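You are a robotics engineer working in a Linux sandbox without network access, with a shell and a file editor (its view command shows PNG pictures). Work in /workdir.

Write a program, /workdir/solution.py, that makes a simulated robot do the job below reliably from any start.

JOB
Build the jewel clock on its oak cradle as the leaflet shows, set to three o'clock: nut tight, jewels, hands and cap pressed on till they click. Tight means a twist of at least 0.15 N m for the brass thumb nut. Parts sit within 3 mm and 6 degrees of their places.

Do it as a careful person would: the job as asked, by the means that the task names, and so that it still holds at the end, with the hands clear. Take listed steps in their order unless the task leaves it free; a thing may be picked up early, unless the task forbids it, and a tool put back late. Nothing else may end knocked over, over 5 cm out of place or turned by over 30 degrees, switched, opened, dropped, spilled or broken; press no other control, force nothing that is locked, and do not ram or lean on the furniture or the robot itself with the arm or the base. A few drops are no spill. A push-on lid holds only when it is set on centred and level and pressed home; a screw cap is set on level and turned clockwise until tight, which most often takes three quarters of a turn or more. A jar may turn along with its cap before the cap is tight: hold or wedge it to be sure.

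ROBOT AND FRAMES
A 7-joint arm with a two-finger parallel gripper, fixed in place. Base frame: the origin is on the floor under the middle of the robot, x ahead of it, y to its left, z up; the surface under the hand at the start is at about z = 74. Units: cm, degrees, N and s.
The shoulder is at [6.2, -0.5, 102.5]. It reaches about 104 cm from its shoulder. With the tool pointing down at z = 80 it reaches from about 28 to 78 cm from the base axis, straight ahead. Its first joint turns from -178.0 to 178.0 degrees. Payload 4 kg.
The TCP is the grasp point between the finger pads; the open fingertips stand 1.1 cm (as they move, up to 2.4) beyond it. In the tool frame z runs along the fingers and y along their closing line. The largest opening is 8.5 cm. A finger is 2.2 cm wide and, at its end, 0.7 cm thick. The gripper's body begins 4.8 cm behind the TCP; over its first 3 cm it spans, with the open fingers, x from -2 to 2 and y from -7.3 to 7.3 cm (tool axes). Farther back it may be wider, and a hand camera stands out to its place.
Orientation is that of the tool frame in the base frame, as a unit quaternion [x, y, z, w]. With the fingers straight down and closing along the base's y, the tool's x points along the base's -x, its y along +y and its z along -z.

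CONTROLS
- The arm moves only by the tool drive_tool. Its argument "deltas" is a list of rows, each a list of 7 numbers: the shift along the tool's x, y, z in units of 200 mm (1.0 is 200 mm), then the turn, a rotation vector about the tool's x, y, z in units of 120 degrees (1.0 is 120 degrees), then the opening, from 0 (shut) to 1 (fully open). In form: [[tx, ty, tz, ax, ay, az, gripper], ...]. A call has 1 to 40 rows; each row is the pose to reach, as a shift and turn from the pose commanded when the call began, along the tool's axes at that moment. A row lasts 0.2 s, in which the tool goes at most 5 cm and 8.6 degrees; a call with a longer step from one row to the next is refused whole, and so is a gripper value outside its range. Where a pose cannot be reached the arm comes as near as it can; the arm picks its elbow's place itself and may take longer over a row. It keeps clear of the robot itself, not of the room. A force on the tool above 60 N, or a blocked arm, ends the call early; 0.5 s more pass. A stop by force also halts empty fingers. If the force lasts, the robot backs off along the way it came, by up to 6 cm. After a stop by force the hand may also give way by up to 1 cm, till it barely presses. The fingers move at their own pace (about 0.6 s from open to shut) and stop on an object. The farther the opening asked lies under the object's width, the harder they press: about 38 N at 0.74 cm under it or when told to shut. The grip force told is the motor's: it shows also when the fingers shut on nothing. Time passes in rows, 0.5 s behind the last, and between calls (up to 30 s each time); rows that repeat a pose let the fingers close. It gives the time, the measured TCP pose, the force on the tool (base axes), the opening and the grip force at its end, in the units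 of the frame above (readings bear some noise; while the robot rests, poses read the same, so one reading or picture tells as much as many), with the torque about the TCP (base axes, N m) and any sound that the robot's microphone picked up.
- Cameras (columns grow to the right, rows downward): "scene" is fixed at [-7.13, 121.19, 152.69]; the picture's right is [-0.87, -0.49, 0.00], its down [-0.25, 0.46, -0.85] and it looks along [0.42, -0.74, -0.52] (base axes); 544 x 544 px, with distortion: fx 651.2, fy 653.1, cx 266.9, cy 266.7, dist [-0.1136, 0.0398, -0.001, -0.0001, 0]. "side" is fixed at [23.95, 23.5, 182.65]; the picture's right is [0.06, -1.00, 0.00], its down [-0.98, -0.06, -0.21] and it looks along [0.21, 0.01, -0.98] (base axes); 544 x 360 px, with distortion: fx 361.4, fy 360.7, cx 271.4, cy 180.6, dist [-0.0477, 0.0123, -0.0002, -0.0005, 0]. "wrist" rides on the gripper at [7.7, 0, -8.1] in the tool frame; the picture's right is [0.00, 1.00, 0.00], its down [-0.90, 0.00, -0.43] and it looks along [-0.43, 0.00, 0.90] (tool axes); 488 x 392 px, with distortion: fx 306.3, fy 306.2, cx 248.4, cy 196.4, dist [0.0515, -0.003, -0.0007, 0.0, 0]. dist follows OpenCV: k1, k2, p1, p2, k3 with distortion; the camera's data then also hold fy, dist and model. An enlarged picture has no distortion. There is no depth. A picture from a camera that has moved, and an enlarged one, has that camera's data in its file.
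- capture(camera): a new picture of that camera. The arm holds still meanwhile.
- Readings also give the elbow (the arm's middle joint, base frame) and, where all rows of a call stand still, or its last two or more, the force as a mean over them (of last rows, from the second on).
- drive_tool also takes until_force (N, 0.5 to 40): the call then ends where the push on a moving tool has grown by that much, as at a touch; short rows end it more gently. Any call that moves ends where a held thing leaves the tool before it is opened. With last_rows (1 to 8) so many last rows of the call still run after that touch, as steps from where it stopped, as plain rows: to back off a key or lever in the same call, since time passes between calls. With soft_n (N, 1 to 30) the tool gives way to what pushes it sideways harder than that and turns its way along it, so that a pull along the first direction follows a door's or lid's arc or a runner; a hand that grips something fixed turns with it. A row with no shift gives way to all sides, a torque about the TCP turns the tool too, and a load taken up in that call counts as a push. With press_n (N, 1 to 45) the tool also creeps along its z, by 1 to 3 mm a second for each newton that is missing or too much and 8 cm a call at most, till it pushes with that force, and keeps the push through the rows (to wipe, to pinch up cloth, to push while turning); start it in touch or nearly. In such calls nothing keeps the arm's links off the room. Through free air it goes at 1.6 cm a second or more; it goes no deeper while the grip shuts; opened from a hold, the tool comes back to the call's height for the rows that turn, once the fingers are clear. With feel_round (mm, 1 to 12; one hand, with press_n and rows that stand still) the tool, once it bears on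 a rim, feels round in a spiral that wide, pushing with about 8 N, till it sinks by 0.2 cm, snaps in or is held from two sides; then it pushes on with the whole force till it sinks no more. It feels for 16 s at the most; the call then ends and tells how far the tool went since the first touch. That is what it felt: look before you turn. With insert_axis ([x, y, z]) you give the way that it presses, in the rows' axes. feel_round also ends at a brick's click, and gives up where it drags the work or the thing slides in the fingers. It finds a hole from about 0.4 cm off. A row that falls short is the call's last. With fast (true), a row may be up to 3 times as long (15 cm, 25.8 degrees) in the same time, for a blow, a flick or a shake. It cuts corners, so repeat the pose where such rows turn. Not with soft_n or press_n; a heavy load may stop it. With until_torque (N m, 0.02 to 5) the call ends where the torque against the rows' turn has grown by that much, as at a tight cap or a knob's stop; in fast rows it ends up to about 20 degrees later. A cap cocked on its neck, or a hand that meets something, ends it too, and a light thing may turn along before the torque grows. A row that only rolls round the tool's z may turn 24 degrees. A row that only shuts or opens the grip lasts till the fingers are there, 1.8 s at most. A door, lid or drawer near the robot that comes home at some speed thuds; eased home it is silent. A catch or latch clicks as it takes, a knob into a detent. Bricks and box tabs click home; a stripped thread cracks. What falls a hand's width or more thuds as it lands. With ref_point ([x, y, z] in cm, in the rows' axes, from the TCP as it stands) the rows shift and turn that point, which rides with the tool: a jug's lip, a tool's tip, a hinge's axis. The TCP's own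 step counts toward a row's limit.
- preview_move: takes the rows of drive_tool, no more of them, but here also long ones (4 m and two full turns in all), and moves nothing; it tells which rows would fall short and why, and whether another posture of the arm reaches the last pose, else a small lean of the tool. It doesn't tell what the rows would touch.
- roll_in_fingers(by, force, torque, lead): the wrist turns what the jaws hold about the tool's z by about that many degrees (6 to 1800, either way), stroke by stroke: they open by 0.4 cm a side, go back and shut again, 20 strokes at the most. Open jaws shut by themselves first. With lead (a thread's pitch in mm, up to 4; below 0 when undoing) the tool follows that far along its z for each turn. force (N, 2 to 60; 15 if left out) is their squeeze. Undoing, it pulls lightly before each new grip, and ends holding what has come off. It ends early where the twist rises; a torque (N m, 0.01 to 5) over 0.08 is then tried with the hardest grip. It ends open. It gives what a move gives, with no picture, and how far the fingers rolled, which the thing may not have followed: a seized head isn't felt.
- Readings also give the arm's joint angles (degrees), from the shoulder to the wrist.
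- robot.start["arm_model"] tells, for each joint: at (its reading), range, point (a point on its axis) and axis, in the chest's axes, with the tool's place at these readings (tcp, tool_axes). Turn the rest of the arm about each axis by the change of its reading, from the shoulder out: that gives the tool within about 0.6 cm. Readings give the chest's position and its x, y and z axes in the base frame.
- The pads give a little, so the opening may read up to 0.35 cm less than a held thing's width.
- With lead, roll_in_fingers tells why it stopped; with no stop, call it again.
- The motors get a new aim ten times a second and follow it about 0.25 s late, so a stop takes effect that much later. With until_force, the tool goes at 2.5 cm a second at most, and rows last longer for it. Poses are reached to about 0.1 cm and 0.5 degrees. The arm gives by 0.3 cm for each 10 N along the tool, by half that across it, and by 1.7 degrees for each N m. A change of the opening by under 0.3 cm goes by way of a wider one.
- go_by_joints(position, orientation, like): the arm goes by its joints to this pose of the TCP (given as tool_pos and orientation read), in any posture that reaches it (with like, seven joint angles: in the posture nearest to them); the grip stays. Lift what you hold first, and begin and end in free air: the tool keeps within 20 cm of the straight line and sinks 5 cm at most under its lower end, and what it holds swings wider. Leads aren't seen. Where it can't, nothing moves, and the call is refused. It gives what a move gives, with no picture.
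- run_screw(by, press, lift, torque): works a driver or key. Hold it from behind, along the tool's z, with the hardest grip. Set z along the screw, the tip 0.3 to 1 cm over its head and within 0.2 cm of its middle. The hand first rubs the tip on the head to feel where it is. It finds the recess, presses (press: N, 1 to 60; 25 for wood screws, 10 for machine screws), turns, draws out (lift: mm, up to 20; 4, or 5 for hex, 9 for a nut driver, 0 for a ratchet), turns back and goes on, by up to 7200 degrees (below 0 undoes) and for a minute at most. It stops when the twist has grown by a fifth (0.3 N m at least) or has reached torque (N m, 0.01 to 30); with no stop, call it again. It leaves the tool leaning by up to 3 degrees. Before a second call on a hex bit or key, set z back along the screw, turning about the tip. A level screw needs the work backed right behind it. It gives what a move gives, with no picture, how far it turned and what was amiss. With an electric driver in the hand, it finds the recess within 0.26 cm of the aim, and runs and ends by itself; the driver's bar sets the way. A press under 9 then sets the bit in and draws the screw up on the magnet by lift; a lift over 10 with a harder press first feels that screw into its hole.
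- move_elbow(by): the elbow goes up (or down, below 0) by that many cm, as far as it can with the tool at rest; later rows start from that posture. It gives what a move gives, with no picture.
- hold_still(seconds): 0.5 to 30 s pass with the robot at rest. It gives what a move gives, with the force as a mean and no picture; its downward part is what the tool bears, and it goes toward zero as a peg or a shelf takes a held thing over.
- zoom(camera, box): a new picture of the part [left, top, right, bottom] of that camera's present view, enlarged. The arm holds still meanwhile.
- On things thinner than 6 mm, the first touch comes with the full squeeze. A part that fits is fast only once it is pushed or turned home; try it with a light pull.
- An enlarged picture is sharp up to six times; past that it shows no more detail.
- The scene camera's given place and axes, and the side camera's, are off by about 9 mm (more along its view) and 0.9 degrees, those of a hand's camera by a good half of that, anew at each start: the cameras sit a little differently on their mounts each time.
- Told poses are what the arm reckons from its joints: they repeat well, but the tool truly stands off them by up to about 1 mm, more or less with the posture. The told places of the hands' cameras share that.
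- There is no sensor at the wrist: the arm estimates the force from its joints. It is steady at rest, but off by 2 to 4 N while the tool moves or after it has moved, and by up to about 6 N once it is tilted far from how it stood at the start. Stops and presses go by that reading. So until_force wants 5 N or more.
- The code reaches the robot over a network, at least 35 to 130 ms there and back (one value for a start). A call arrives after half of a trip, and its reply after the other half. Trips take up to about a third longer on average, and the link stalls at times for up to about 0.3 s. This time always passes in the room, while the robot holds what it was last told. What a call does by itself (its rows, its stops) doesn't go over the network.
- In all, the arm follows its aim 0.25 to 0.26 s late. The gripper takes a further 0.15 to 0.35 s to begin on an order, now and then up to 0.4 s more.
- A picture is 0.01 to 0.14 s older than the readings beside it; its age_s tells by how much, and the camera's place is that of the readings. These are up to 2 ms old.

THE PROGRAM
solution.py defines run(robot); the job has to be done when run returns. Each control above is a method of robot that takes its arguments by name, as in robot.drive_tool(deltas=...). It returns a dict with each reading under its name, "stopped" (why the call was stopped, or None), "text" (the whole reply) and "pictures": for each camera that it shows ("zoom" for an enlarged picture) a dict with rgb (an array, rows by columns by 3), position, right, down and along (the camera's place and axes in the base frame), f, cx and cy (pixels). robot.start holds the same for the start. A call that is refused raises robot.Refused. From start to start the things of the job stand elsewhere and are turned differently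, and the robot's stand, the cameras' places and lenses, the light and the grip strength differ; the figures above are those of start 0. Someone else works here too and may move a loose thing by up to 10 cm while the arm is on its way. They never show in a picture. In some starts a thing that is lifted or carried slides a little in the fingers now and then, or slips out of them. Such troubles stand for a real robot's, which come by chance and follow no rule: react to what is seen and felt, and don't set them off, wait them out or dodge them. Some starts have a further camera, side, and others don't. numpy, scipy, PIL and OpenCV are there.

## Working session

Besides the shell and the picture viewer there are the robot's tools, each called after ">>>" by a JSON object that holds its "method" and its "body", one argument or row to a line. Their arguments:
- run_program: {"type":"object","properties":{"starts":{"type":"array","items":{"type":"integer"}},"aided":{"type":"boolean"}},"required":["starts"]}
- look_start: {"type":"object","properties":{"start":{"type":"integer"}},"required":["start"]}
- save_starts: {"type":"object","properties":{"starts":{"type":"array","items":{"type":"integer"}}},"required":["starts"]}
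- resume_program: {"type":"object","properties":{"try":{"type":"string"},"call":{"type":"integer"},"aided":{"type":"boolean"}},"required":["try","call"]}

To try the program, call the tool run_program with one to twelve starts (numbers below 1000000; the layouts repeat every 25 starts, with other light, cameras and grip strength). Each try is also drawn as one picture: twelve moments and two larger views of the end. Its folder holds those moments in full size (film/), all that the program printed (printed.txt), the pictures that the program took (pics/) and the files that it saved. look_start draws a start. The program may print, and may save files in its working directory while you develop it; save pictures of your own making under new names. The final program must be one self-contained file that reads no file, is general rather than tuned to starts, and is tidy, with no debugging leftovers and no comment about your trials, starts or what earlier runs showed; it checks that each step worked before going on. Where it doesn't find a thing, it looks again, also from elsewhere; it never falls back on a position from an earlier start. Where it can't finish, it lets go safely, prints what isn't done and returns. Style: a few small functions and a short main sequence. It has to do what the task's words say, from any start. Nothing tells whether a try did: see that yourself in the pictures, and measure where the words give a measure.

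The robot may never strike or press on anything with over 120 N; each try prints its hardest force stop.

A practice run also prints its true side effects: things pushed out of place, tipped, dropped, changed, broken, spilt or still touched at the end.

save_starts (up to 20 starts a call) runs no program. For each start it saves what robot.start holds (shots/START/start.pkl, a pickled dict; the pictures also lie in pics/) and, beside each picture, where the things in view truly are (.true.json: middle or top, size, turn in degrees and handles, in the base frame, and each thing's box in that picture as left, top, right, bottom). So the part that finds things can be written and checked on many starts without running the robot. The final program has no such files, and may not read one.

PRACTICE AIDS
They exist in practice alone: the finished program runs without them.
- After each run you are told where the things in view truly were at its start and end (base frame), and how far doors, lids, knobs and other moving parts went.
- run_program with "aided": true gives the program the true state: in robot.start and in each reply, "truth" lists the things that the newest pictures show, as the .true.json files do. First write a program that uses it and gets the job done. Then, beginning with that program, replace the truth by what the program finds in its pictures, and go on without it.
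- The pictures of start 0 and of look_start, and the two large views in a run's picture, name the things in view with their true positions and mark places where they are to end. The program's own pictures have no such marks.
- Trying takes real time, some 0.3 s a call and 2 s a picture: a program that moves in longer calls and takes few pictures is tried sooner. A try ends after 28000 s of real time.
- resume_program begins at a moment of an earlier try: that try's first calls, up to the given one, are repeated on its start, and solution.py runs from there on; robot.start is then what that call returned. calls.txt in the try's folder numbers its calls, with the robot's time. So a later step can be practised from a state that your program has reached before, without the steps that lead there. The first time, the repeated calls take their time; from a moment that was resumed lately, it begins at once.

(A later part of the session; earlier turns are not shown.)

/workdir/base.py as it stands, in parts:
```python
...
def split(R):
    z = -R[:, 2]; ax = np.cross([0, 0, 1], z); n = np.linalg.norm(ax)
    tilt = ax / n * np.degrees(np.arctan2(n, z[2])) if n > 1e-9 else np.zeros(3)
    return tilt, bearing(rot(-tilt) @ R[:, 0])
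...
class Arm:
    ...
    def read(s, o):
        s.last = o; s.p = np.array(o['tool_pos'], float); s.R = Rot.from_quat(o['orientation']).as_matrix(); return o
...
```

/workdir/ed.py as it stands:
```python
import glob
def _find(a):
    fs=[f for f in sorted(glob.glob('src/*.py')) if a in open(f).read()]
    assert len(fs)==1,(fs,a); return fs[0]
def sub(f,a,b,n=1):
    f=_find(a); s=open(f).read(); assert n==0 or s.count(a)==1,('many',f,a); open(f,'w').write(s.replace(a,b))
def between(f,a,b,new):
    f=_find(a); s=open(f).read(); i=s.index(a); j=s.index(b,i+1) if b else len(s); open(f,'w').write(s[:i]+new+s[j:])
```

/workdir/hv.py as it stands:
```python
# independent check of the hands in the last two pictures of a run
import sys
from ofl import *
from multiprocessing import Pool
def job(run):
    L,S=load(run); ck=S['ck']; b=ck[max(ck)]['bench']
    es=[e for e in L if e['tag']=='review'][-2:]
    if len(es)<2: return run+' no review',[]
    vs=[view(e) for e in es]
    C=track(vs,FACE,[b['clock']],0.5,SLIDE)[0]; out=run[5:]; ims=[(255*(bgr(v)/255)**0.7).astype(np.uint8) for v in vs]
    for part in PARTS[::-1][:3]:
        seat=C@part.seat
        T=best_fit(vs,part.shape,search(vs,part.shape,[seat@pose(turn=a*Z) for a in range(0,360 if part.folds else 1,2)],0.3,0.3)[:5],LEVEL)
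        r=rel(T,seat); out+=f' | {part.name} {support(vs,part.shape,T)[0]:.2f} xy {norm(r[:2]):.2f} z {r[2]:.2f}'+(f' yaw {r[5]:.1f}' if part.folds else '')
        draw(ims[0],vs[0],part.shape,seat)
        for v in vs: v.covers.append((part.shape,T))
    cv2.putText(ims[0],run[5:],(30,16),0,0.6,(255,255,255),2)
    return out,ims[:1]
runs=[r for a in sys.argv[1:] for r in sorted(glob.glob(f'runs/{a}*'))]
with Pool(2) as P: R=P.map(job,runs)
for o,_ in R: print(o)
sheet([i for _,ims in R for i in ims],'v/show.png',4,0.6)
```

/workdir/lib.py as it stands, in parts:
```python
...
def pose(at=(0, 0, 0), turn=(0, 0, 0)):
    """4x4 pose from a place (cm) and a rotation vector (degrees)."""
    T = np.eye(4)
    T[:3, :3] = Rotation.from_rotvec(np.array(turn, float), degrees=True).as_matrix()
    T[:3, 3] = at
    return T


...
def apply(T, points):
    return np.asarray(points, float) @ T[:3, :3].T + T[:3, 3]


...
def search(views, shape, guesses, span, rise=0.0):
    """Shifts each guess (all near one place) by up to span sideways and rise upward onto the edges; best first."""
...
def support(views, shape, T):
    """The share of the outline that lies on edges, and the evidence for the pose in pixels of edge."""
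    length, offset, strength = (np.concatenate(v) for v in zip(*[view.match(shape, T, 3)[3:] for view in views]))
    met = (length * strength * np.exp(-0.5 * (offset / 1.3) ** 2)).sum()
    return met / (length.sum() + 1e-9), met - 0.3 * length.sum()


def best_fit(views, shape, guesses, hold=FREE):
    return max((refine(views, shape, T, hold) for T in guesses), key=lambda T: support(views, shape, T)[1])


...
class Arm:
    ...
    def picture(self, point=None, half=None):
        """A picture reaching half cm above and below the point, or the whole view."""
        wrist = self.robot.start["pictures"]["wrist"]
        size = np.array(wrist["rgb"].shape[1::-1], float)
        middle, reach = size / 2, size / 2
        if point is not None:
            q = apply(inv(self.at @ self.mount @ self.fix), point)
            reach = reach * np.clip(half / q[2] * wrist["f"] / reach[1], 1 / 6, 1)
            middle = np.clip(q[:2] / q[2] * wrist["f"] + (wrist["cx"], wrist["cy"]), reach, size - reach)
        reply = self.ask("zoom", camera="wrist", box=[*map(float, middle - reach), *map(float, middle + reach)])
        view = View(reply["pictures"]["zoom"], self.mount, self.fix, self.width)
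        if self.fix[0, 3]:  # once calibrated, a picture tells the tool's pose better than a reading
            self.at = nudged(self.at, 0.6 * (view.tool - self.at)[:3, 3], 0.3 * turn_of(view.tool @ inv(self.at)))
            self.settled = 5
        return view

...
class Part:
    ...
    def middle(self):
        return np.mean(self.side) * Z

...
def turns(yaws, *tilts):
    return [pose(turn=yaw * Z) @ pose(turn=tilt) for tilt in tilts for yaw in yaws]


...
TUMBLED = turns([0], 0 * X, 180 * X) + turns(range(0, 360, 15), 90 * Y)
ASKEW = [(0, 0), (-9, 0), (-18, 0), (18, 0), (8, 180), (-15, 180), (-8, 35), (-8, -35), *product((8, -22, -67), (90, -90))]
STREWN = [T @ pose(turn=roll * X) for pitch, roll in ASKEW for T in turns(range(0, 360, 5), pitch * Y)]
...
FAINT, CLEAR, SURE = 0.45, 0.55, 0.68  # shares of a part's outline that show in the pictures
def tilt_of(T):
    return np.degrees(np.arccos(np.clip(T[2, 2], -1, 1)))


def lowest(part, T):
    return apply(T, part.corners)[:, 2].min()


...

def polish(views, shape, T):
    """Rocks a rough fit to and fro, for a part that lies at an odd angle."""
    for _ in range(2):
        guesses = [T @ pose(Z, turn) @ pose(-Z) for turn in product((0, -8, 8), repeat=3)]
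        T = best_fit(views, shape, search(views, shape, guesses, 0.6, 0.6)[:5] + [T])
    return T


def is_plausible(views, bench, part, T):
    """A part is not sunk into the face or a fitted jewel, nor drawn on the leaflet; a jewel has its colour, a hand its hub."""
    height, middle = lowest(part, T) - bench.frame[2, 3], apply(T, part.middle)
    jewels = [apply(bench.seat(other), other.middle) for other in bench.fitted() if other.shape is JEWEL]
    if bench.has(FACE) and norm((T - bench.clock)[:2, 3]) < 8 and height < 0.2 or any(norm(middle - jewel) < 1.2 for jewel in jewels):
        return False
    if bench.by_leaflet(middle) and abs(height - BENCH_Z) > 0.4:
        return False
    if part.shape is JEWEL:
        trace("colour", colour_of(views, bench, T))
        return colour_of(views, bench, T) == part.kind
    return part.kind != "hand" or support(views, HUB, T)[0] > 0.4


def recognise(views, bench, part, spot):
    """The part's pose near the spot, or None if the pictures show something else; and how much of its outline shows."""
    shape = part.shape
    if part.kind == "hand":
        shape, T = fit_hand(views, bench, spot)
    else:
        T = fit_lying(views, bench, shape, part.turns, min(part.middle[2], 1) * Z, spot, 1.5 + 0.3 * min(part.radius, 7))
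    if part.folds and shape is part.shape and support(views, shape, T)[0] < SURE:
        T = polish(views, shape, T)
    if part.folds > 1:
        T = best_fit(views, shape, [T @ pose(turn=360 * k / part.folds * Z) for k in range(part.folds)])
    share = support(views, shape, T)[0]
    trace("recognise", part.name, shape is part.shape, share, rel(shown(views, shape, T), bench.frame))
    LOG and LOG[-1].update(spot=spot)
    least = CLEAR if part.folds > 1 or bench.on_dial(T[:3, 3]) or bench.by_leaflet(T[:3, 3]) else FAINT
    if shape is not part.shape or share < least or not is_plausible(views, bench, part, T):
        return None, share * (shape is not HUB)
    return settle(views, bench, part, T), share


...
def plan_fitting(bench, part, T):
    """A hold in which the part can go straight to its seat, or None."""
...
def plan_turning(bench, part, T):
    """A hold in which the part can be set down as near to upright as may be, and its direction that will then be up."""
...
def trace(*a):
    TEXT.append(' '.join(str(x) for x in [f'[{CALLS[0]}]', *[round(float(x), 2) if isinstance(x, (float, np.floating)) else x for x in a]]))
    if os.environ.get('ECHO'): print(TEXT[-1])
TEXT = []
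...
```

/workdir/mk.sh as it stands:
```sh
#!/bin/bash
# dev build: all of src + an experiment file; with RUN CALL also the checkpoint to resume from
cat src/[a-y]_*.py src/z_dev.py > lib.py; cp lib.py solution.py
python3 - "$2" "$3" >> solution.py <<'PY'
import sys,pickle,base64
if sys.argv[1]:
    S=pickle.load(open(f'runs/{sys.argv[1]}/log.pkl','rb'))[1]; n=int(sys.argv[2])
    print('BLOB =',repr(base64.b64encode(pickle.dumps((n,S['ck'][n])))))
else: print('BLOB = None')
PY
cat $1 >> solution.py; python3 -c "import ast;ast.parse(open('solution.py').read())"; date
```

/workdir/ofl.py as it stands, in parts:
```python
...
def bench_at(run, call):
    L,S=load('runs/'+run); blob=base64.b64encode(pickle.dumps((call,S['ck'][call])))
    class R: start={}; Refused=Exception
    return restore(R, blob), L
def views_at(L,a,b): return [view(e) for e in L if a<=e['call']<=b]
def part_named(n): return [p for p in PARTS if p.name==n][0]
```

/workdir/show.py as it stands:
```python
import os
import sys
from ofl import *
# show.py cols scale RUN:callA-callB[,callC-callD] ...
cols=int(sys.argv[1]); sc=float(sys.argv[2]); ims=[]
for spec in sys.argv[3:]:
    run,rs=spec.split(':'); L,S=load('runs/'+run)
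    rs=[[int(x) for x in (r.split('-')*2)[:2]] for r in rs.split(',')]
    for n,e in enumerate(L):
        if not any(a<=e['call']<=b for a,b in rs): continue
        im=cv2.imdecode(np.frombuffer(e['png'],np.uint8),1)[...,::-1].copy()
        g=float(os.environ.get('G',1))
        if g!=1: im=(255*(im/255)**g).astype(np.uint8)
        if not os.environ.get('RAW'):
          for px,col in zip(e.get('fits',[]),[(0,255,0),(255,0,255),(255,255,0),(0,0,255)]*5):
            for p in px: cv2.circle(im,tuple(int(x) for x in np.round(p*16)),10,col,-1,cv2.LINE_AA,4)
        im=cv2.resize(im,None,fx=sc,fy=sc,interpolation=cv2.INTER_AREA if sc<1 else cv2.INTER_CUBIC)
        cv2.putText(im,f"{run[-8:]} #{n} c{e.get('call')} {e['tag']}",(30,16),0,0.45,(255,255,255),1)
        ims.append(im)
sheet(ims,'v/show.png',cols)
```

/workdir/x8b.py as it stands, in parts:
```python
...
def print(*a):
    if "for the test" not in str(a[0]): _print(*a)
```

View /workdir/v/a.png

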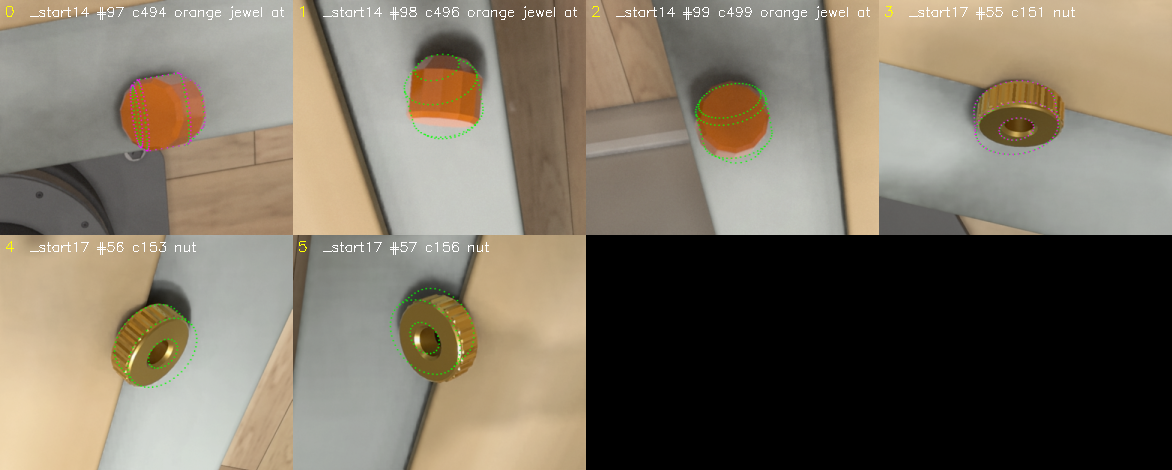

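```bash
cd /workdir && sed -i "s/L,S=load(run); ck=S\['ck'\]; b=ck\[max(ck)\]\['bench'\]/L,S=load(run); ck=S.get('ck',{0:dict(bench=None)}); b=ck[max(ck)]['bench']/" hv.py && python3 hv.py 035; for r in runs/03[135]_*; do echo $r $(grep calibrated $r/trace.txt | sed 's/calibrated//' | tr -s ' '); done
```

```text
035_start13 | cap 0.75 xy 0.01 z 0.08 | minute hand 0.75 xy 0.03 z 0.10 yaw 0.6 | hour hand 0.71 xy 0.03 z 0.09 yaw 0.4
runs/035_start14 no review
035_start15 | cap 0.76 xy 0.06 z 0.03 | minute hand 0.77 xy 0.07 z 0.03 yaw 0.9 | hour hand 0.71 xy 0.06 z 0.04 yaw -0.2
035_start16 | cap 0.77 xy 0.10 z -0.02 | minute hand 0.76 xy 0.09 z -0.03 yaw 0.1 | hour hand 0.75 xy 0.10 z -0.01 yaw -0.2
runs/035_start17 no review
035_start18 | cap 0.75 xy 0.02 z 0.11 | minute hand 0.76 xy 0.02 z 0.09 yaw -0.0 | hour hand 0.71 xy 0.03 z 0.12 yaw 0.1
035_start19 | cap 0.78 xy 0.04 z 0.06 | minute hand 0.74 xy 0.05 z 0.06 yaw -0.2 | hour hand 0.73 xy 0.05 z 0.08 yaw 0.4
035_start20 | cap 0.80 xy 0.07 z -0.01 | minute hand 0.77 xy 0.07 z -0.01 yaw -0.2 | hour hand 0.76 xy 0.08 z -0.00 yaw 2.3
035_start21 | cap 0.78 xy 0.03 z 0.14 | minute hand 0.76 xy 0.04 z 0.12 yaw 0.3 | hour hand 0.73 xy 0.05 z 0.11 yaw -0.1
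runs/035_start22 no review
runs/035_start23 no review
035_start24 | cap 0.73 xy 0.04 z -0.00 | minute hand 0.74 xy 0.05 z -0.04 yaw 0.4 | hour hand 0.73 xy 0.05 z 0.01 yaw -0.4
runs/031_start26 [14] [-0.42 -0.41 -0.2 -0.08 0.3 -0.45 0.05 0.44 0.32 0.52] 0.63 [18] [-0.42 -0.41 -0.2 -0.08 0.3 -0.45 0.05 0.44 0.32 0.52] 0.63
runs/031_start28 [14] [-0.55 -0.06 -0.46 -0.03 0.17 -0.23 -0.22 0.27 0.49 0.26] 0.45 [18] [-0.55 -0.08 -0.4 -0.01 0.17 -0.23 -0.22 0.27 0.43 0.26] 0.51
runs/031_start29 [14] [ 0.26 -0.03 0.45 0.36 -0.48 0.47 0.13 0.18 -0.47 -0.53] 0.35 [18] [ 0.26 -0.06 0.52 0.39 -0.48 0.47 0.13 0.19 -0.55 -0.53] 0.43
runs/031_start30 [14] [-0.5 -0.41 0.31 0.43 -0.41 0.08 0.05 0.96 -0.24 -0.27] 1.04 [18] [-0.51 -0.43 0.38 0.45 -0.4 0.08 0.05 0.96 -0.32 -0.26] 1.06
runs/031_start31 [14] [-0.12 0.75 -0.68 0.15 -0.18 0.15 -0.61 -0.23 0.61 -0.21] 0.75 [18] [-0.12 0.73 -0.61 0.16 -0.19 0.14 -0.61 -0.23 0.54 -0.21] 0.78
runs/031_start32 [15] [ 0.11 0.29 0.16 0.58 0.09 -0.17 0.32 -0.08 0.06 0.22] 0.51 [19] [ 0.11 0.24 0.3 0.62 0.09 -0.17 0.33 -0.08 -0.1 0.22] 0.7
runs/031_start35 [14] [ 0.08 0.18 0.66 -0.5 -0.26 0.05 -0.26 -0.5 -0.83 -0.15] 0.42 [18] [ 0.08 0.16 0.72 -0.48 -0.26 0.05 -0.26 -0.49 -0.89 -0.16] 0.46
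runs/031_start37 [14] [-0.08 -0.07 -0.41 -0.36 -0.17 -0.43 -0.34 0.03 0.26 0.42] 0.58 [18] [-0.08 -0.08 -0.38 -0.35 -0.17 -0.43 -0.34 0.03 0.22 0.42] 0.59
runs/033_start25 [14] [-0.21 -0.06 0.85 -0.06 -0.61 0.02 -0.26 0.54 -0.99 -0.12] 0.53 [18] [-0.21 -0.07 0.89 -0.05 -0.6 0.01 -0.26 0.55 -1.03 -0.12] 0.54
runs/033_start33 [14] [-0.03 -0.24 0.52 -0.14 -0.54 -0.08 0.03 0.39 -0.66 0. ] 0.57 [18] [-0.03 -0.25 0.56 -0.13 -0.54 -0.08 0.03 0.39 -0.7 0. ] 0.58
runs/033_start36 [14] [-0.36 -0.58 -0.04 -0.02 0.09 -0.07 0.28 0.46 0.04 0.1 ] 0.33 [18] [-0.36 -0.58 -0.03 -0.02 0.09 -0.07 0.28 0.46 0.03 0.1 ] 0.33
runs/033_start51 [14] [ 0.3 -0.22 -0.45 -0.12 0.67 -0.36 0.76 -0.45 0.49 0.42] 0.48 [18] [ 0.3 -0.22 -0.44 -0.11 0.67 -0.36 0.76 -0.45 0.48 0.42] 0.48
runs/033_start54 [14] [-0.12 0.05 0.25 0.12 0.08 0.58 0.01 -0.09 -0.15 -0.59] 0.31 [18] [-0.12 0.04 0.27 0.13 0.08 0.58 0.01 -0.09 -0.17 -0.59] 0.32
runs/033_start56 [14] [-0.07 0.14 0.01 0.16 -0.07 -0.04 -0.04 0.06 0.11 0.06] 0.3 [18] [-0.07 0.13 0.04 0.17 -0.07 -0.04 -0.04 0.06 0.07 0.07] 0.32
runs/035_start13 [14] [ 0.62 -0.37 -1.32 0.27 0.03 -0.02 0.91 -0.27 1.33 0.02] 0.47 [18] [ 0.62 -0.37 -1.32 0.27 0.03 -0.02 0.91 -0.27 1.32 0.02] 0.48
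runs/035_start14 [14] [-0.05 0.07 -0.69 -0.13 -0.05 -0.06 -0.27 -0.01 0.79 0.04] 0.7 [18] [-0.05 0.04 -0.59 -0.1 -0.05 -0.06 -0.26 -0.01 0.68 0.05] 0.77
runs/035_start15 [15] [ 0.04 0.11 -0.13 -0.46 -0.21 -0.11 -0.29 -0.28 -0.07 -0.05] 0.66 [19] [ 0.04 0.03 0.08 -0.41 -0.2 -0.1 -0.29 -0.27 -0.32 -0.07] 0.99
runs/035_start16 [14] [ 0.48 -0. -0.41 0.11 -0.41 -0.01 0.21 -0.06 0.34 -0.03] 0.43 [18] [ 0.48 -0.01 -0.39 0.11 -0.41 -0.01 0.21 -0.05 0.31 -0.03] 0.44
runs/035_start17 [15] [-0.38 -0.22 -0.46 -0.3 -0.53 -0.08 -0.53 0.5 0.46 0.03] 0.48 [19] [-0.38 -0.22 -0.45 -0.3 -0.53 -0.08 -0.53 0.5 0.46 0.03] 0.48
runs/035_start18 [15] [-0.45 -0.25 0.19 0.09 0.04 -0.09 0.04 0.4 -0.19 0.03] 0.69 [19] [-0.45 -0.27 0.23 0.11 0.04 -0.09 0.04 0.4 -0.24 0.04] 0.7
runs/035_start19 [14] [-0.02 0.05 -0.1 -0.55 -0.75 -0.16 -0.7 0.05 -0.17 0.06] 0.39 [18] [-0.02 0.04 -0.07 -0.54 -0.74 -0.16 -0.7 0.05 -0.19 0.06] 0.4
runs/035_start20 [15] [ 0.6 -0.33 2.08 -0.52 0.45 0.03 0.62 -0.8 -2.15 0.01] 0.23 [19] [ 0.59 -0.38 2.22 -0.5 0.46 0.03 0.62 -0.79 -2.3 0.01] 0.52
runs/035_start21 [14] [ 1.06 0.1 -0.92 0.42 -0.57 0.18 0.81 -0.41 1.03 -0.27] 0.71 [18] [ 1.06 0.08 -0.86 0.44 -0.57 0.18 0.81 -0.41 0.96 -0.26] 0.73
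runs/035_start22 [14] [ 0.47 -0.41 -0.6 -0.37 0.06 0.28 0.65 -0.47 0.38 -0.3 ] 0.55 [18] [ 0.47 -0.44 -0.52 -0.38 0.06 0.28 0.66 -0.46 0.29 -0.29] 0.6
runs/035_start23 [14] [-0.26 -0.01 -0.1 -0.25 -0.02 0.24 -0.15 0.01 0.01 -0.21] 0.36
runs/035_start24 [14] [-0.28 0.5 0.32 0.1 -0. 0.23 -0.48 -0.07 -0.19 -0.24] 0.23 [18] [-0.28 0.46 0.45 0.14 -0.01 0.22 -0.48 -0.07 -0.34 -0.24] 0.51
```

View /workdir/v/show.png

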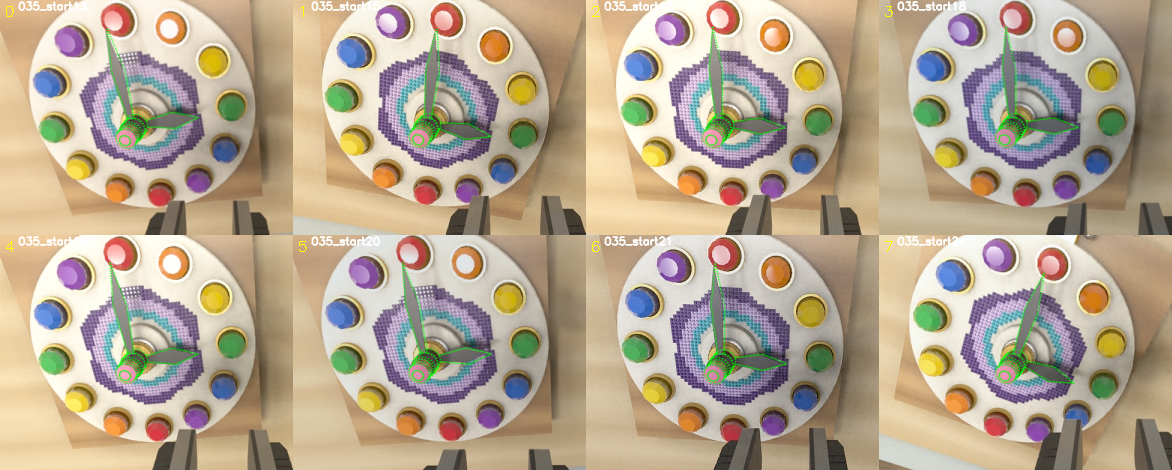

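```bash
cd /workdir && for s in 13 14 15 16 17 18 19 20 21 22 24; do echo "=== $s"; python3 - $s <<'E'
import re,sys
L=open(f'runs/035_start{sys.argv[1]}/trace.txt').read().split('\n')
cur=''
for l in L:
    t=l.split()
    if len(t)<2: continue
    if t[1]=='==': cur=' '.join(t[2:-3])
    flag=False
    if 'TROUBLE' in l and 'askew' not in l or t[1] in('rescue','UNWIND','push','tamp','clock','on') and t[1]!='clock': flag=True
    if t[1]=='==' and t[2] in('turned',): flag=True
    if t[1]=='recognise':
        m=re.search(r'(True|False) ([\d.]+)',l)
        if m[1]=='True' and 0.42<float(m[2])<0.6: flag=True
    if t[1] in('above','mark') and float(t[2])<0.5: flag=True
    if t[1]=='in' and t[2]=='hand' and float(t[3])<0.52: flag=True
    if t[1]=='seated':
        m=re.search(r' ([\d.]+) \[',l)
        if float(m[1])<0.62: flag=True
    if t[1]=='hold' and t[2]!='none' and float(t[2])>2.5: flag=True
    if flag and not (sys.argv[1]=='14' and 'at 7' in cur): print(re.sub(r' +',' ',l.replace('np.float64',''))[:130],'<',cur[5:])
E
done
```

```text
=== 13
[352] recognise red jewel at 12 True 0.57 [ 8.25 -39.56 -2.57 0.76 0.37 -0.85] < red jewel at 12
[622] above 0.08 [ 0.5 0.06 -0. 0. 0. -0. ] [ 0.01 0. 0.01 -0.04 -0.08 -0.08] < cap
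[622] TROUBLE cap it has been moved < cap
[645] push 12 F [-4.8, -3.3, 14.4] Tz 0.12 w 1.37 heard: snap < cap
=== 14
[78] seated rubber ring 0.25 [-0.05 0.05 -0.07 0.07 0.04 2.93] < rubber ring
[80] tamp rubber ring 7 F [-1.5, -0.3, 4.4] Tz -0.02 w 1.16  < rubber ring
[439] recognise blue jewel at 4 True 0.53 [-10.11 -14.74 -2.55 0.63 0.47 -0.36] < blue jewel at 4
=== 15
[86] above 0.18 [ 0.37 -0.17 -0. -0. 0. 0.06] [ 0.03 -0. -0.01 -0.12 0.04 -0.09] < face
[86] TROUBLE face it has been moved < face
[163] recognise nut True 0.59 [11.77 16.88 -2.51 -1.02 -1.55 -3.75] < nut
[412] recognise orange jewel at 1 True 0.51 [ -16.58 -21.56 -2.54 123.72 -14.11 -123.01] < orange jewel at 1
[422] == turned orange jewel at 1 560.4 J3 16.7 < d orange jewel at 1
[431] recognise orange jewel at 1 True 0.48 [ -9.57 -24.51 -1.61 -99.53 46.25 101.37] < d orange jewel at 1
[442] == turned orange jewel at 1 599.6 J3 1.2 < d orange jewel at 1
[620] recognise purple jewel at 11 True 0.55 [ 11.06 -36.99 -2.46 0.52 -0.46 5.09] < purple jewel at 11
[625] recognise purple jewel at 11 True 0.51 [ 11.04 -36.96 -2.55 0.24 -0.44 -0.15] < purple jewel at 11
=== 16
[474] == turned red jewel at 6 667.0 J3 -7.4 < d red jewel at 6
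=== 17
[79] seated rubber ring 0.28 [-0.35 0.02 -0.15 -0.01 0.03 -3.83] < rubber ring
[81] tamp rubber ring 7 F [-1.8, -2.8, 0.8] Tz 0.13 w 1.19 stopped in row 34: FORCE < rubber ring
[151] recognise nut True 0.47 [ -16.38 8.85 -2.86 44.21 1.73 -156.62] < nut
=== 18
[103] push 12 F [0.8, 4.0, 0.8] Tz 0.18 w 4.4 the tool went since the first touch: [0.09, -0.06, -0.01] < face
[454] recognise green jewel at 3 True 0.59 [-12.79 -29.22 -2.44 -0.27 -1.7 1.54] < green jewel at 3
[459] recognise green jewel at 3 True 0.48 [-12.82 -29.23 -2.59 -2.72 -1.84 -0.54] < green jewel at 3
[535] recognise orange jewel at 7 True 0.54 [ -7.83 -27.5 -2.57 -0.66 -0.17 4.83] < orange jewel at 7
[667] recognise cap True 0.56 [ 11.7 -32.38 -2.51 0.2 0.03 2.54] < cap
[672] recognise cap True 0.55 [ 11.72 -32.38 -2.47 0.36 -0.27 -1.86] < cap
[684] push 12 F [0.2, 0.9, -1.7] Tz -0.09 w 1.32 the tool went since the first touch: [-0.02, -0.04, -0.29]|heard: snap|stopped in < cap
=== 19
[631] push 12 F [-4.1, -2.8, 15.2] Tz -0.06 w 1.36 heard: snap < cap
=== 20
[378] above 0.06 [ 0.52 -0.24 0. 0. 0. -0. ] [-0.03 0.02 0.03 -0.02 -0.08 -0.03] < orange jewel at 1
[378] TROUBLE orange jewel at 1 it has been moved < orange jewel at 1
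[492] == turned red jewel at 6 702.4 J3 33.1 < d red jewel at 6
[513] == turned red jewel at 6 745.5 J3 9.0 < d red jewel at 6
[584] == turned green jewel at 9 855.5 J3 9.6 < d green jewel at 9
[603] == turned green jewel at 9 896.6 J3 31.9 < d green jewel at 9
[669] in hand 0.5 [-0.33 -0.1 0.22 1.95 0.45 0.34] 1.49 < hour hand
[672] push 12 F [0.4, -0.7, 1.6] Tz 0.02 w 1.49 the tool went since the first touch: [-0.39, 0.22, -2.24]|heard: snap|stopped in r < hour hand
[726] push 12 F [-0.4, -0.8, 1.8] Tz -0.05 w 1.37 heard: snap|stopped in row 8: FORCE < cap
=== 21
[41] above 0.15 [-0.18 -0.59 0. 0. -0. -1. ] [ 0. 0.01 -0.01 0. 0. -0.19] < movement
[41] TROUBLE movement it has been moved < movement
[78] recognise rubber ring True 0.57 [-11.41 24.52 -1.56 -0.31 1.04 -0.53] < rubber ring
[167] above 0.49 [-0.04 -0.04 0. -0. 0. 0. ] [-0.03 0. 0.02 0.01 0.06 -0.08] < nut
[432] recognise yellow jewel at 2 True 0.49 [-10.58 -19.53 -2.53 -0.59 -1.11 -2.08] < yellow jewel at 2
[454] recognise green jewel at 3 True 0.52 [ 9.97 -32.62 -2.5 0.06 -0.12 1.89] < green jewel at 3
[530] recognise orange jewel at 7 True 0.48 [-10.95 -41.06 -2.37 58.93 77.39 -61.49] < orange jewel at 7
[540] == turned orange jewel at 7 761.6 J3 -31.3 < d orange jewel at 7
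[585] recognise green jewel at 9 True 0.48 [ -19.09 -20.36 -1.71 -179.92 0.58 -0.54] < green jewel at 9
[595] == turned green jewel at 9 854.4 J3 53.8 < d green jewel at 9
[604] recognise green jewel at 9 True 0.53 [-10.39 -19.39 -1.58 41.23 83.59 -43.16] < d green jewel at 9
[614] == turned green jewel at 9 894.6 J3 -4.9 < d green jewel at 9
[640] recognise blue jewel at 10 True 0.52 [ -20.32 6.15 -1.73 -179.15 -8.25 -0.1 ] < blue jewel at 10
[650] == turned blue jewel at 10 959.2 J3 62.9 < d blue jewel at 10
[659] recognise blue jewel at 10 True 0.49 [-12.6 16.38 -1.43 14.83 90.45 -7.86] < d blue jewel at 10
[669] == turned blue jewel at 10 1000.1 J3 5.0 < d blue jewel at 10
[695] recognise purple jewel at 11 True 0.45 [ 8.1 -17.03 -2.53 0.2 -0.44 5.2 ] < purple jewel at 11
=== 22
[572] recognise red jewel at 12 True 0.59 [-11.96 15.97 -2.53 0.07 0.56 4.02] < red jewel at 12
=== 24
[365] TROUBLE red jewel at 12 the fingers missed it < red jewel at 12
[508] recognise orange jewel at 7 True 0.51 [ 3.73 -41.22 -2.49 71.9 63.82 -62.38] < orange jewel at 7
[518] == turned orange jewel at 7 720.6 J3 -17.7 < d orange jewel at 7
[576] recognise blue jewel at 10 True 0.59 [ -16.56 -10.5 -2.52 -126.8 1.06 125.08] < blue jewel at 10
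[581] recognise blue jewel at 10 True 0.49 [ -16.55 -10.51 -2.44 -113.08 -23.75 110.22] < blue jewel at 10
[592] == turned blue jewel at 10 842.5 J3 -12.2 < d blue jewel at 10
[701] push 12 F [1.7, 0.6, 2.0] Tz -0.02 w 1.35 heard: snap|stopped in row 5: FORCE < cap
```

```bash
cd /workdir && G=0.9 python3 show.py 6 0.5 035_start21:432-432 035_start21:454-454 035_start21:528-530 035_start21:583-585 035_start21:638-640 035_start21:693-695 035_start15:429-431 035_start24:363-363 035_start24:577-581 035_start18:457-459; grep -n "" runs/035_start24/trace.txt | sed -n '/next red jewel at 12/,/next orange/p' | cut -c1-170; grep -n "" runs/035_start20/trace.txt | sed -n '/next hour/,/next minute/p' | cut -c1-170
```

```text
78:[355] == next red jewel at 12 475.2 J3 9.5
79:[355] try 1.41 [-14.17  -3.5   -1.9 ]
80:[359] recognise red jewel at 12 True 0.75 [-14.33  -3.88  -2.62   0.07   0.43  -6.5 ]
81:[359] colour red
82:[359] hold 1.34 0.02 [np.float64(397.69611116708404), 0] -0.0 2.34
83:[361] above 0.72 [ 0.02 -0.01 -0.   -0.    0.   -0.  ] [-0.02  0.02 -0.   -0.06 -0.08  0.11]
84:[364] grip 0.0 33.9
85:[365] TROUBLE red jewel at 12 the fingers missed it
86:[372] try 1.93 [-13.33   3.5   -1.9 ]
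87:[376] recognise red jewel at 12 True 0.82 [-13.47   3.19  -2.65  -0.02   0.23  -5.46]
88:[376] colour red
89:[376] hold 1.34 0.03 [np.float64(395.89851168779006), 0] -0.0 -4.59
90:[378] above 0.72 [ 0.01 -0.02  0.    0.    0.   -0.  ] [ 0.01  0.01 -0.01 -0.   -0.03  0.03]
91:[381] grip 2.0 41.8
92:[385] in hand 0.68 [-0.05 -0.    0.03  0.33 -0.09  0.  ] 2.0
93:[385] mark 0.64 [ 0.03 -0.06 -0.   -0.    0.   -0.02]
94:[387] in F [-1.3, -0.9, 4.3] Tz 0.11 w 2.0 heard: snap
95:[387] gap -0.05 [-0.03  0.01]
96:[389] let go F [-0.1, -0.4, 0.6] Tz 0.14 w 2.75 
97:[390] == next orange jewel at 1 523.0 J3 18.3
275:[656] == next hour hand 974.7 J3 29.1
276:[656] try 1.23 [ -3.   -40.33  -1.9 ]
277:[660] hub 0.73 [0.6  0.26]
278:[660] recognise hour hand True 0.78 [  -2.91  -40.37   -2.74    8.77    8.73 -101.01]
279:[660] hold 1.05 1.44 [22.5, 10] -0.37 -36.95
280:[662] above 0.8 [-0.06 -0.03 -0.01 -0.05 -0.01  0.27] [-0.03  0.01  0.02  0.12 -0.22 -0.04]
281:[665] grip 1.49 39.3
282:[669] in hand 0.5 [-0.33 -0.1   0.22  1.95  0.45  0.34] 1.49
283:[669] mark 0.76 [-0.04 -0.04 -0.    0.    0.   -0.12]
284:[671] in F [-0.3, -1.2, 2.7] Tz -0.01 w 1.49 stopped in row 8: FORCE
285:[671] gap 1.88 [ 0.1  -0.07]
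286:[672] push 12 F [0.4, -0.7, 1.6] Tz 0.02 w 1.49 the tool went since the first touch: [-0.39, 0.22, -2.24]|heard: snap|stopped in row 3: it sank and bears again, or is
287:[672] gap -0.41 [-0.29  0.16]
288:[673] let go F [-0.3, 0.3, 0.7] Tz -0.01 w 2.28 
289:[680] seated hour hand 0.75 [-0.01  0.01  0.03  0.17  0.09  2.06]
290:[680] runout [0.03 0.07 0.  ]
291:[680] == next minute hand 1016.5 J3 -3.9
```

View /workdir/v/show.png

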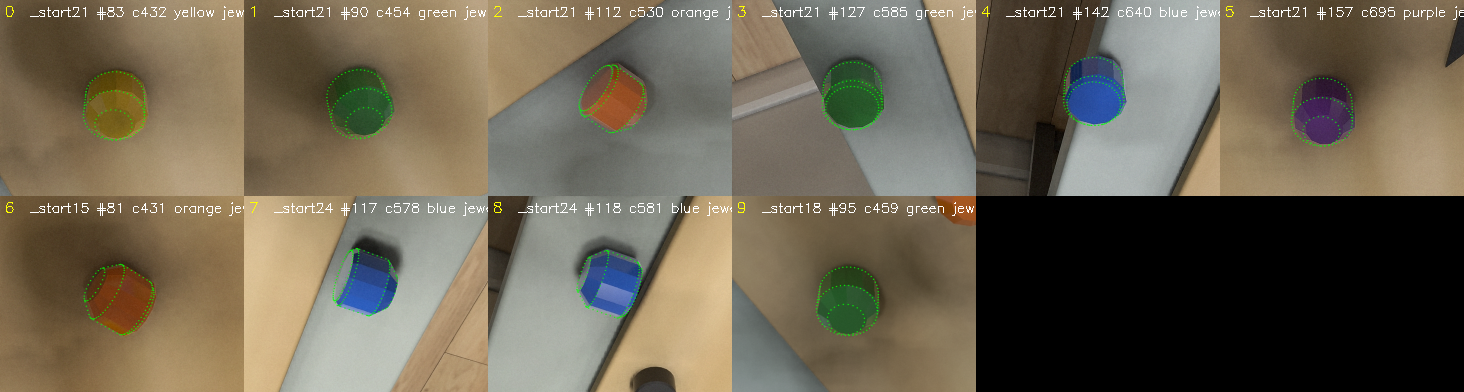

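```bash
cd /workdir && cat > st.py <<'E'
import glob,re,numpy as np
ab=[];ih=[];rej=[];mk=[]
for r in sorted(glob.glob('runs/0[23]*/trace.txt')):
    if r<'runs/028': continue
    L=[l for l in open(r).read().split('\n') if l]; cur=''
    for i,l in enumerate(L):
        t=l.split()
        if t[1]=='==': cur=' '.join(t[2:-3]).replace('next ','').replace('turned ','')
        k='jewel' if 'jewel' in cur else cur
        if t[1]=='above': ab.append((float(t[2]),k,r[5:16]))
        if t[1]=='mark': mk.append((float(t[2]),k,r[5:16]))
        if t[1:3]==['in','hand']: ih.append((float(t[3]),k,r[5:16]))
        if t[1]=='recognise':
            nx=[x.split()[1] for x in L[i+1:i+5] if x.split()[1] not in('colour','hub')]
            m=re.search(r'(True|False) ([\d.]+) \[(.*)\]',l)
            if m[1]=='True' and nx and nx[0] not in('hold','recognise') and float(m[2])>0.33:
                p=np.array(m[3].split(),float)
                if np.hypot(p[0],p[1])>9.2 and p[0]<20.5: rej.append((k,float(m[2]),r[5:16],t[0],p[:3].tolist(),L[i+1].split()[1:3] if 'colour' in L[i+1] else '',cur.split()[0]))
print('above',len(ab),sorted(ab)[:30]); print('in hand',len(ih),sorted(ih)[:14]); print('mark',sorted(mk)[:8])
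for x in sorted(rej): print(x)
E
python3 st.py
```

```text
above 613 [(0.06, 'jewel', '035_start20'), (0.08, 'cap', '035_start13'), (0.09, 'jewel', '033_start25'), (0.15, 'movement', '035_start21'), (0.18, 'face', '035_start15'), (0.24, 'face', '031_start32'), (0.42, 'minute hand', '033_start56'), (0.44, 'minute hand', '033_start33'), (0.48, 'nut', '033_start33'), (0.49, 'nut', '032_start35'), (0.49, 'nut', '035_start21'), (0.5, 'face', '032_start35'), (0.51, 'nut', '031_start37'), (0.51, 'nut', '033_start25'), (0.51, 'nut', '035_start22'), (0.53, 'nut', '035_start14'), (0.54, 'nut', '031_start26'), (0.54, 'nut', '031_start35'), (0.55, 'nut', '031_start29'), (0.55, 'nut', '031_start30'), (0.55, 'nut', '033_start36'), (0.55, 'nut', '035_start15'), (0.55, 'nut', '035_start18'), (0.56, 'jewel', '035_start16'), (0.56, 'jewel', '035_start18'), (0.57, 'nut', '028_start31'), (0.57, 'nut', '033_start51'), (0.57, 'nut', '035_start16'), (0.58, 'jewel', '031_start30'), (0.58, 'jewel', '031_start30')]
in hand 499 [(0.41, 'face', '031_start37'), (0.47, 'face', '031_start37'), (0.48, 'face', '031_start37'), (0.5, 'hour hand', '035_start20'), (0.53, 'hour hand', '035_start13'), (0.54, 'hour hand', '033_start56'), (0.54, 'hour hand', '035_start18'), (0.55, 'hour hand', '031_start28'), (0.56, 'hour hand', '031_start37'), (0.57, 'hour hand', '031_start30'), (0.57, 'hour hand', '031_start35'), (0.57, 'jewel', '031_start37'), (0.57, 'jewel', '035_start14'), (0.57, 'jewel', '035_start14')]
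mark [(0.42, 'jewel', '031_start31'), (0.43, 'jewel', '031_start31'), (0.44, 'jewel', '031_start31'), (0.46, 'washer', '031_start37'), (0.5, 'nut', '031_start37'), (0.51, 'nut', '033_start33'), (0.51, 'washer', '035_start18'), (0.51, 'washer', '035_start21')]
('hour hand', 0.34, '033_start25', '[725]', [11.51, -8.77, -1.92], '', 'hour')
('hour hand', 0.39, '033_start25', '[776]', [13.18, -20.28, -2.59], '', 'hour')
('hour hand', 0.4, '033_start25', '[674]', [12.68, -20.34, -3.28], '', 'hour')
('jewel', 0.45, '035_start21', '[695]', [8.1, -17.03, -2.53], '', 'purple')
('minute hand', 0.54, '034_start54', '[756]', [19.9, -14.02, -3.17], '', 'minute')
('movement', 0.35, '028_start27', '[159]', [-20.01, -17.26, -0.13], '', 'movement')
('movement', 0.35, '028_start27', '[170]', [-20.3, -25.98, -1.3], '', 'movement')
('movement', 0.39, '028_start27', '[150]', [19.36, 5.42, -0.75], '', 'movement')
('nut', 0.34, '031_start31', '[126]', [14.45, -17.69, -2.07], '', 'nut')
('nut', 0.34, '035_start17', '[192]', [11.34, 0.01, -2.16], '', 'nut')
('nut', 0.34, '035_start19', '[124]', [-17.08, 8.97, -2.92], '', 'nut')
('nut', 0.35, '035_start17', '[249]', [-2.2, -38.06, -1.97], '', 'nut')
('nut', 0.42, '035_start17', '[156]', [-16.39, 8.85, -2.89], '', 'nut')
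```

```bash
cd /workdir && python3 - <<'E'
from ed import *
between('',"def polish(views, shape, T):","def is_plausible",'''def polish(views, part, T):
    """Rocks a doubtful fit to and fro, for a part that lies at an odd angle; a round part is first tried every way up."""
    pivot = min(part.middle[2], 1) * Z
    for ways in ROCKED if part.folds else EVERY_WAY, ROCKED:
        guesses = [T @ pose(pivot) @ way @ pose(-pivot) for way in ways]
        T = best_fit(views, part.shape, search(views, part.shape, guesses, 0.6, 0.6)[:6] + [T])
    return T


''')
sub('',"""    if part.folds and shape is part.shape and support(views, shape, T)[0] < SURE:
        T = polish(views, shape, T)""","""    if shape is part.shape and support(views, shape, T)[0] < SURE:
        T = polish(views, part, T)""")
sub('',"ASKEW = [","""EVERY_WAY = turns([0], 0 * X, 180 * X) + turns(range(0, 360, 20), *np.outer(range(20, 180, 20), Y))
ROCKED = turns([0], *product((0, -8, 8), repeat=3))
ASKEW = [""")
E
./mk.sh x0.py; cat > t27.py <<'E'
from ofl import *
import time
for run,ck,name,rs,spot in [('035_start14',490,'orange jewel at 7',[(491,494),(491,499),(505,515),(521,529)],(-18.83,-10.67,-1.9)),('035_start17',129,'nut',[(148,151),(148,156)],(-16.33,8.67,-1.9))]:
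    b,L=bench_at(run,ck); p=part_named(name); ims=[]
    for a,c in rs:
        V=views_at(L,a,c); t=time.time(); TEXT.clear()
        T,share=recognise(V,b,p,apply(b.frame,spot)); print(TEXT,round(time.time()-t,1))
        if T is not None:
            print('  tilt',tilt_of(T),'low',lowest(p,T)-b.frame[2,3]); G=plan_fitting(b,p,T)
            if G is None: plan_turning(b,p,T)
            print('  ',TEXT[-1])
E
python3 t27.py
```

```text
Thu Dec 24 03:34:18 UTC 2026
['[490] recognise orange jewel at 7 True 0.82 [-18.78 -10.63  -1.81 110.93  93.53 -53.28]', '[490] colour orange'] 0.8
  tilt 132.60555602242835 low -3.3946511751515516
   [490] hold 0.0 8.48 [np.float64(186.92540632718658), -90] 42.61 86.91
['[490] recognise orange jewel at 7 True 0.64 [-18.79 -10.63  -1.85 101.23 108.67 -58.27]', '[490] colour orange'] 1.4
  tilt 132.729303515664 low -3.4395033001441675
   [490] hold 0.0 8.49 [np.float64(200.7390976901221), -90] 42.73 86.89
['[490] recognise orange jewel at 7 True 0.6 [-18.79 -10.62  -1.85  93.83 118.41 -61.53]', '[490] colour orange'] 1.5
  tilt 132.72729600632337 low -3.4404759388241644
   [490] hold 0.0 8.48 [np.float64(210.13865262264247), -90] 42.73 86.62
['[490] recognise orange jewel at 7 True 0.59 [-18.82 -10.61  -1.88 107.51  98.53 -53.91]', '[490] colour orange'] 1.4
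  tilt 132.85682013939905 low -3.4667706142469683
   [490] hold 0.0 8.5 [np.float64(190.4218110783974), -90] 42.86 88.19
['[129] recognise nut True 0.68 [-16.17   8.75  -2.82 -59.61  -8.62 155.23]'] 0.8
  tilt 42.10630017198477 low -3.6194907477034377
   [129] hold 0.65 0.51 [np.float64(195.4586888433772), 0] 42.11 -13.51
['[129] recognise nut True 0.66 [-16.67   8.73  -2.11  35.79 133.62  14.37]'] 1.5
  tilt 137.465484300157 low -3.503176404042847
   [129] hold none
```

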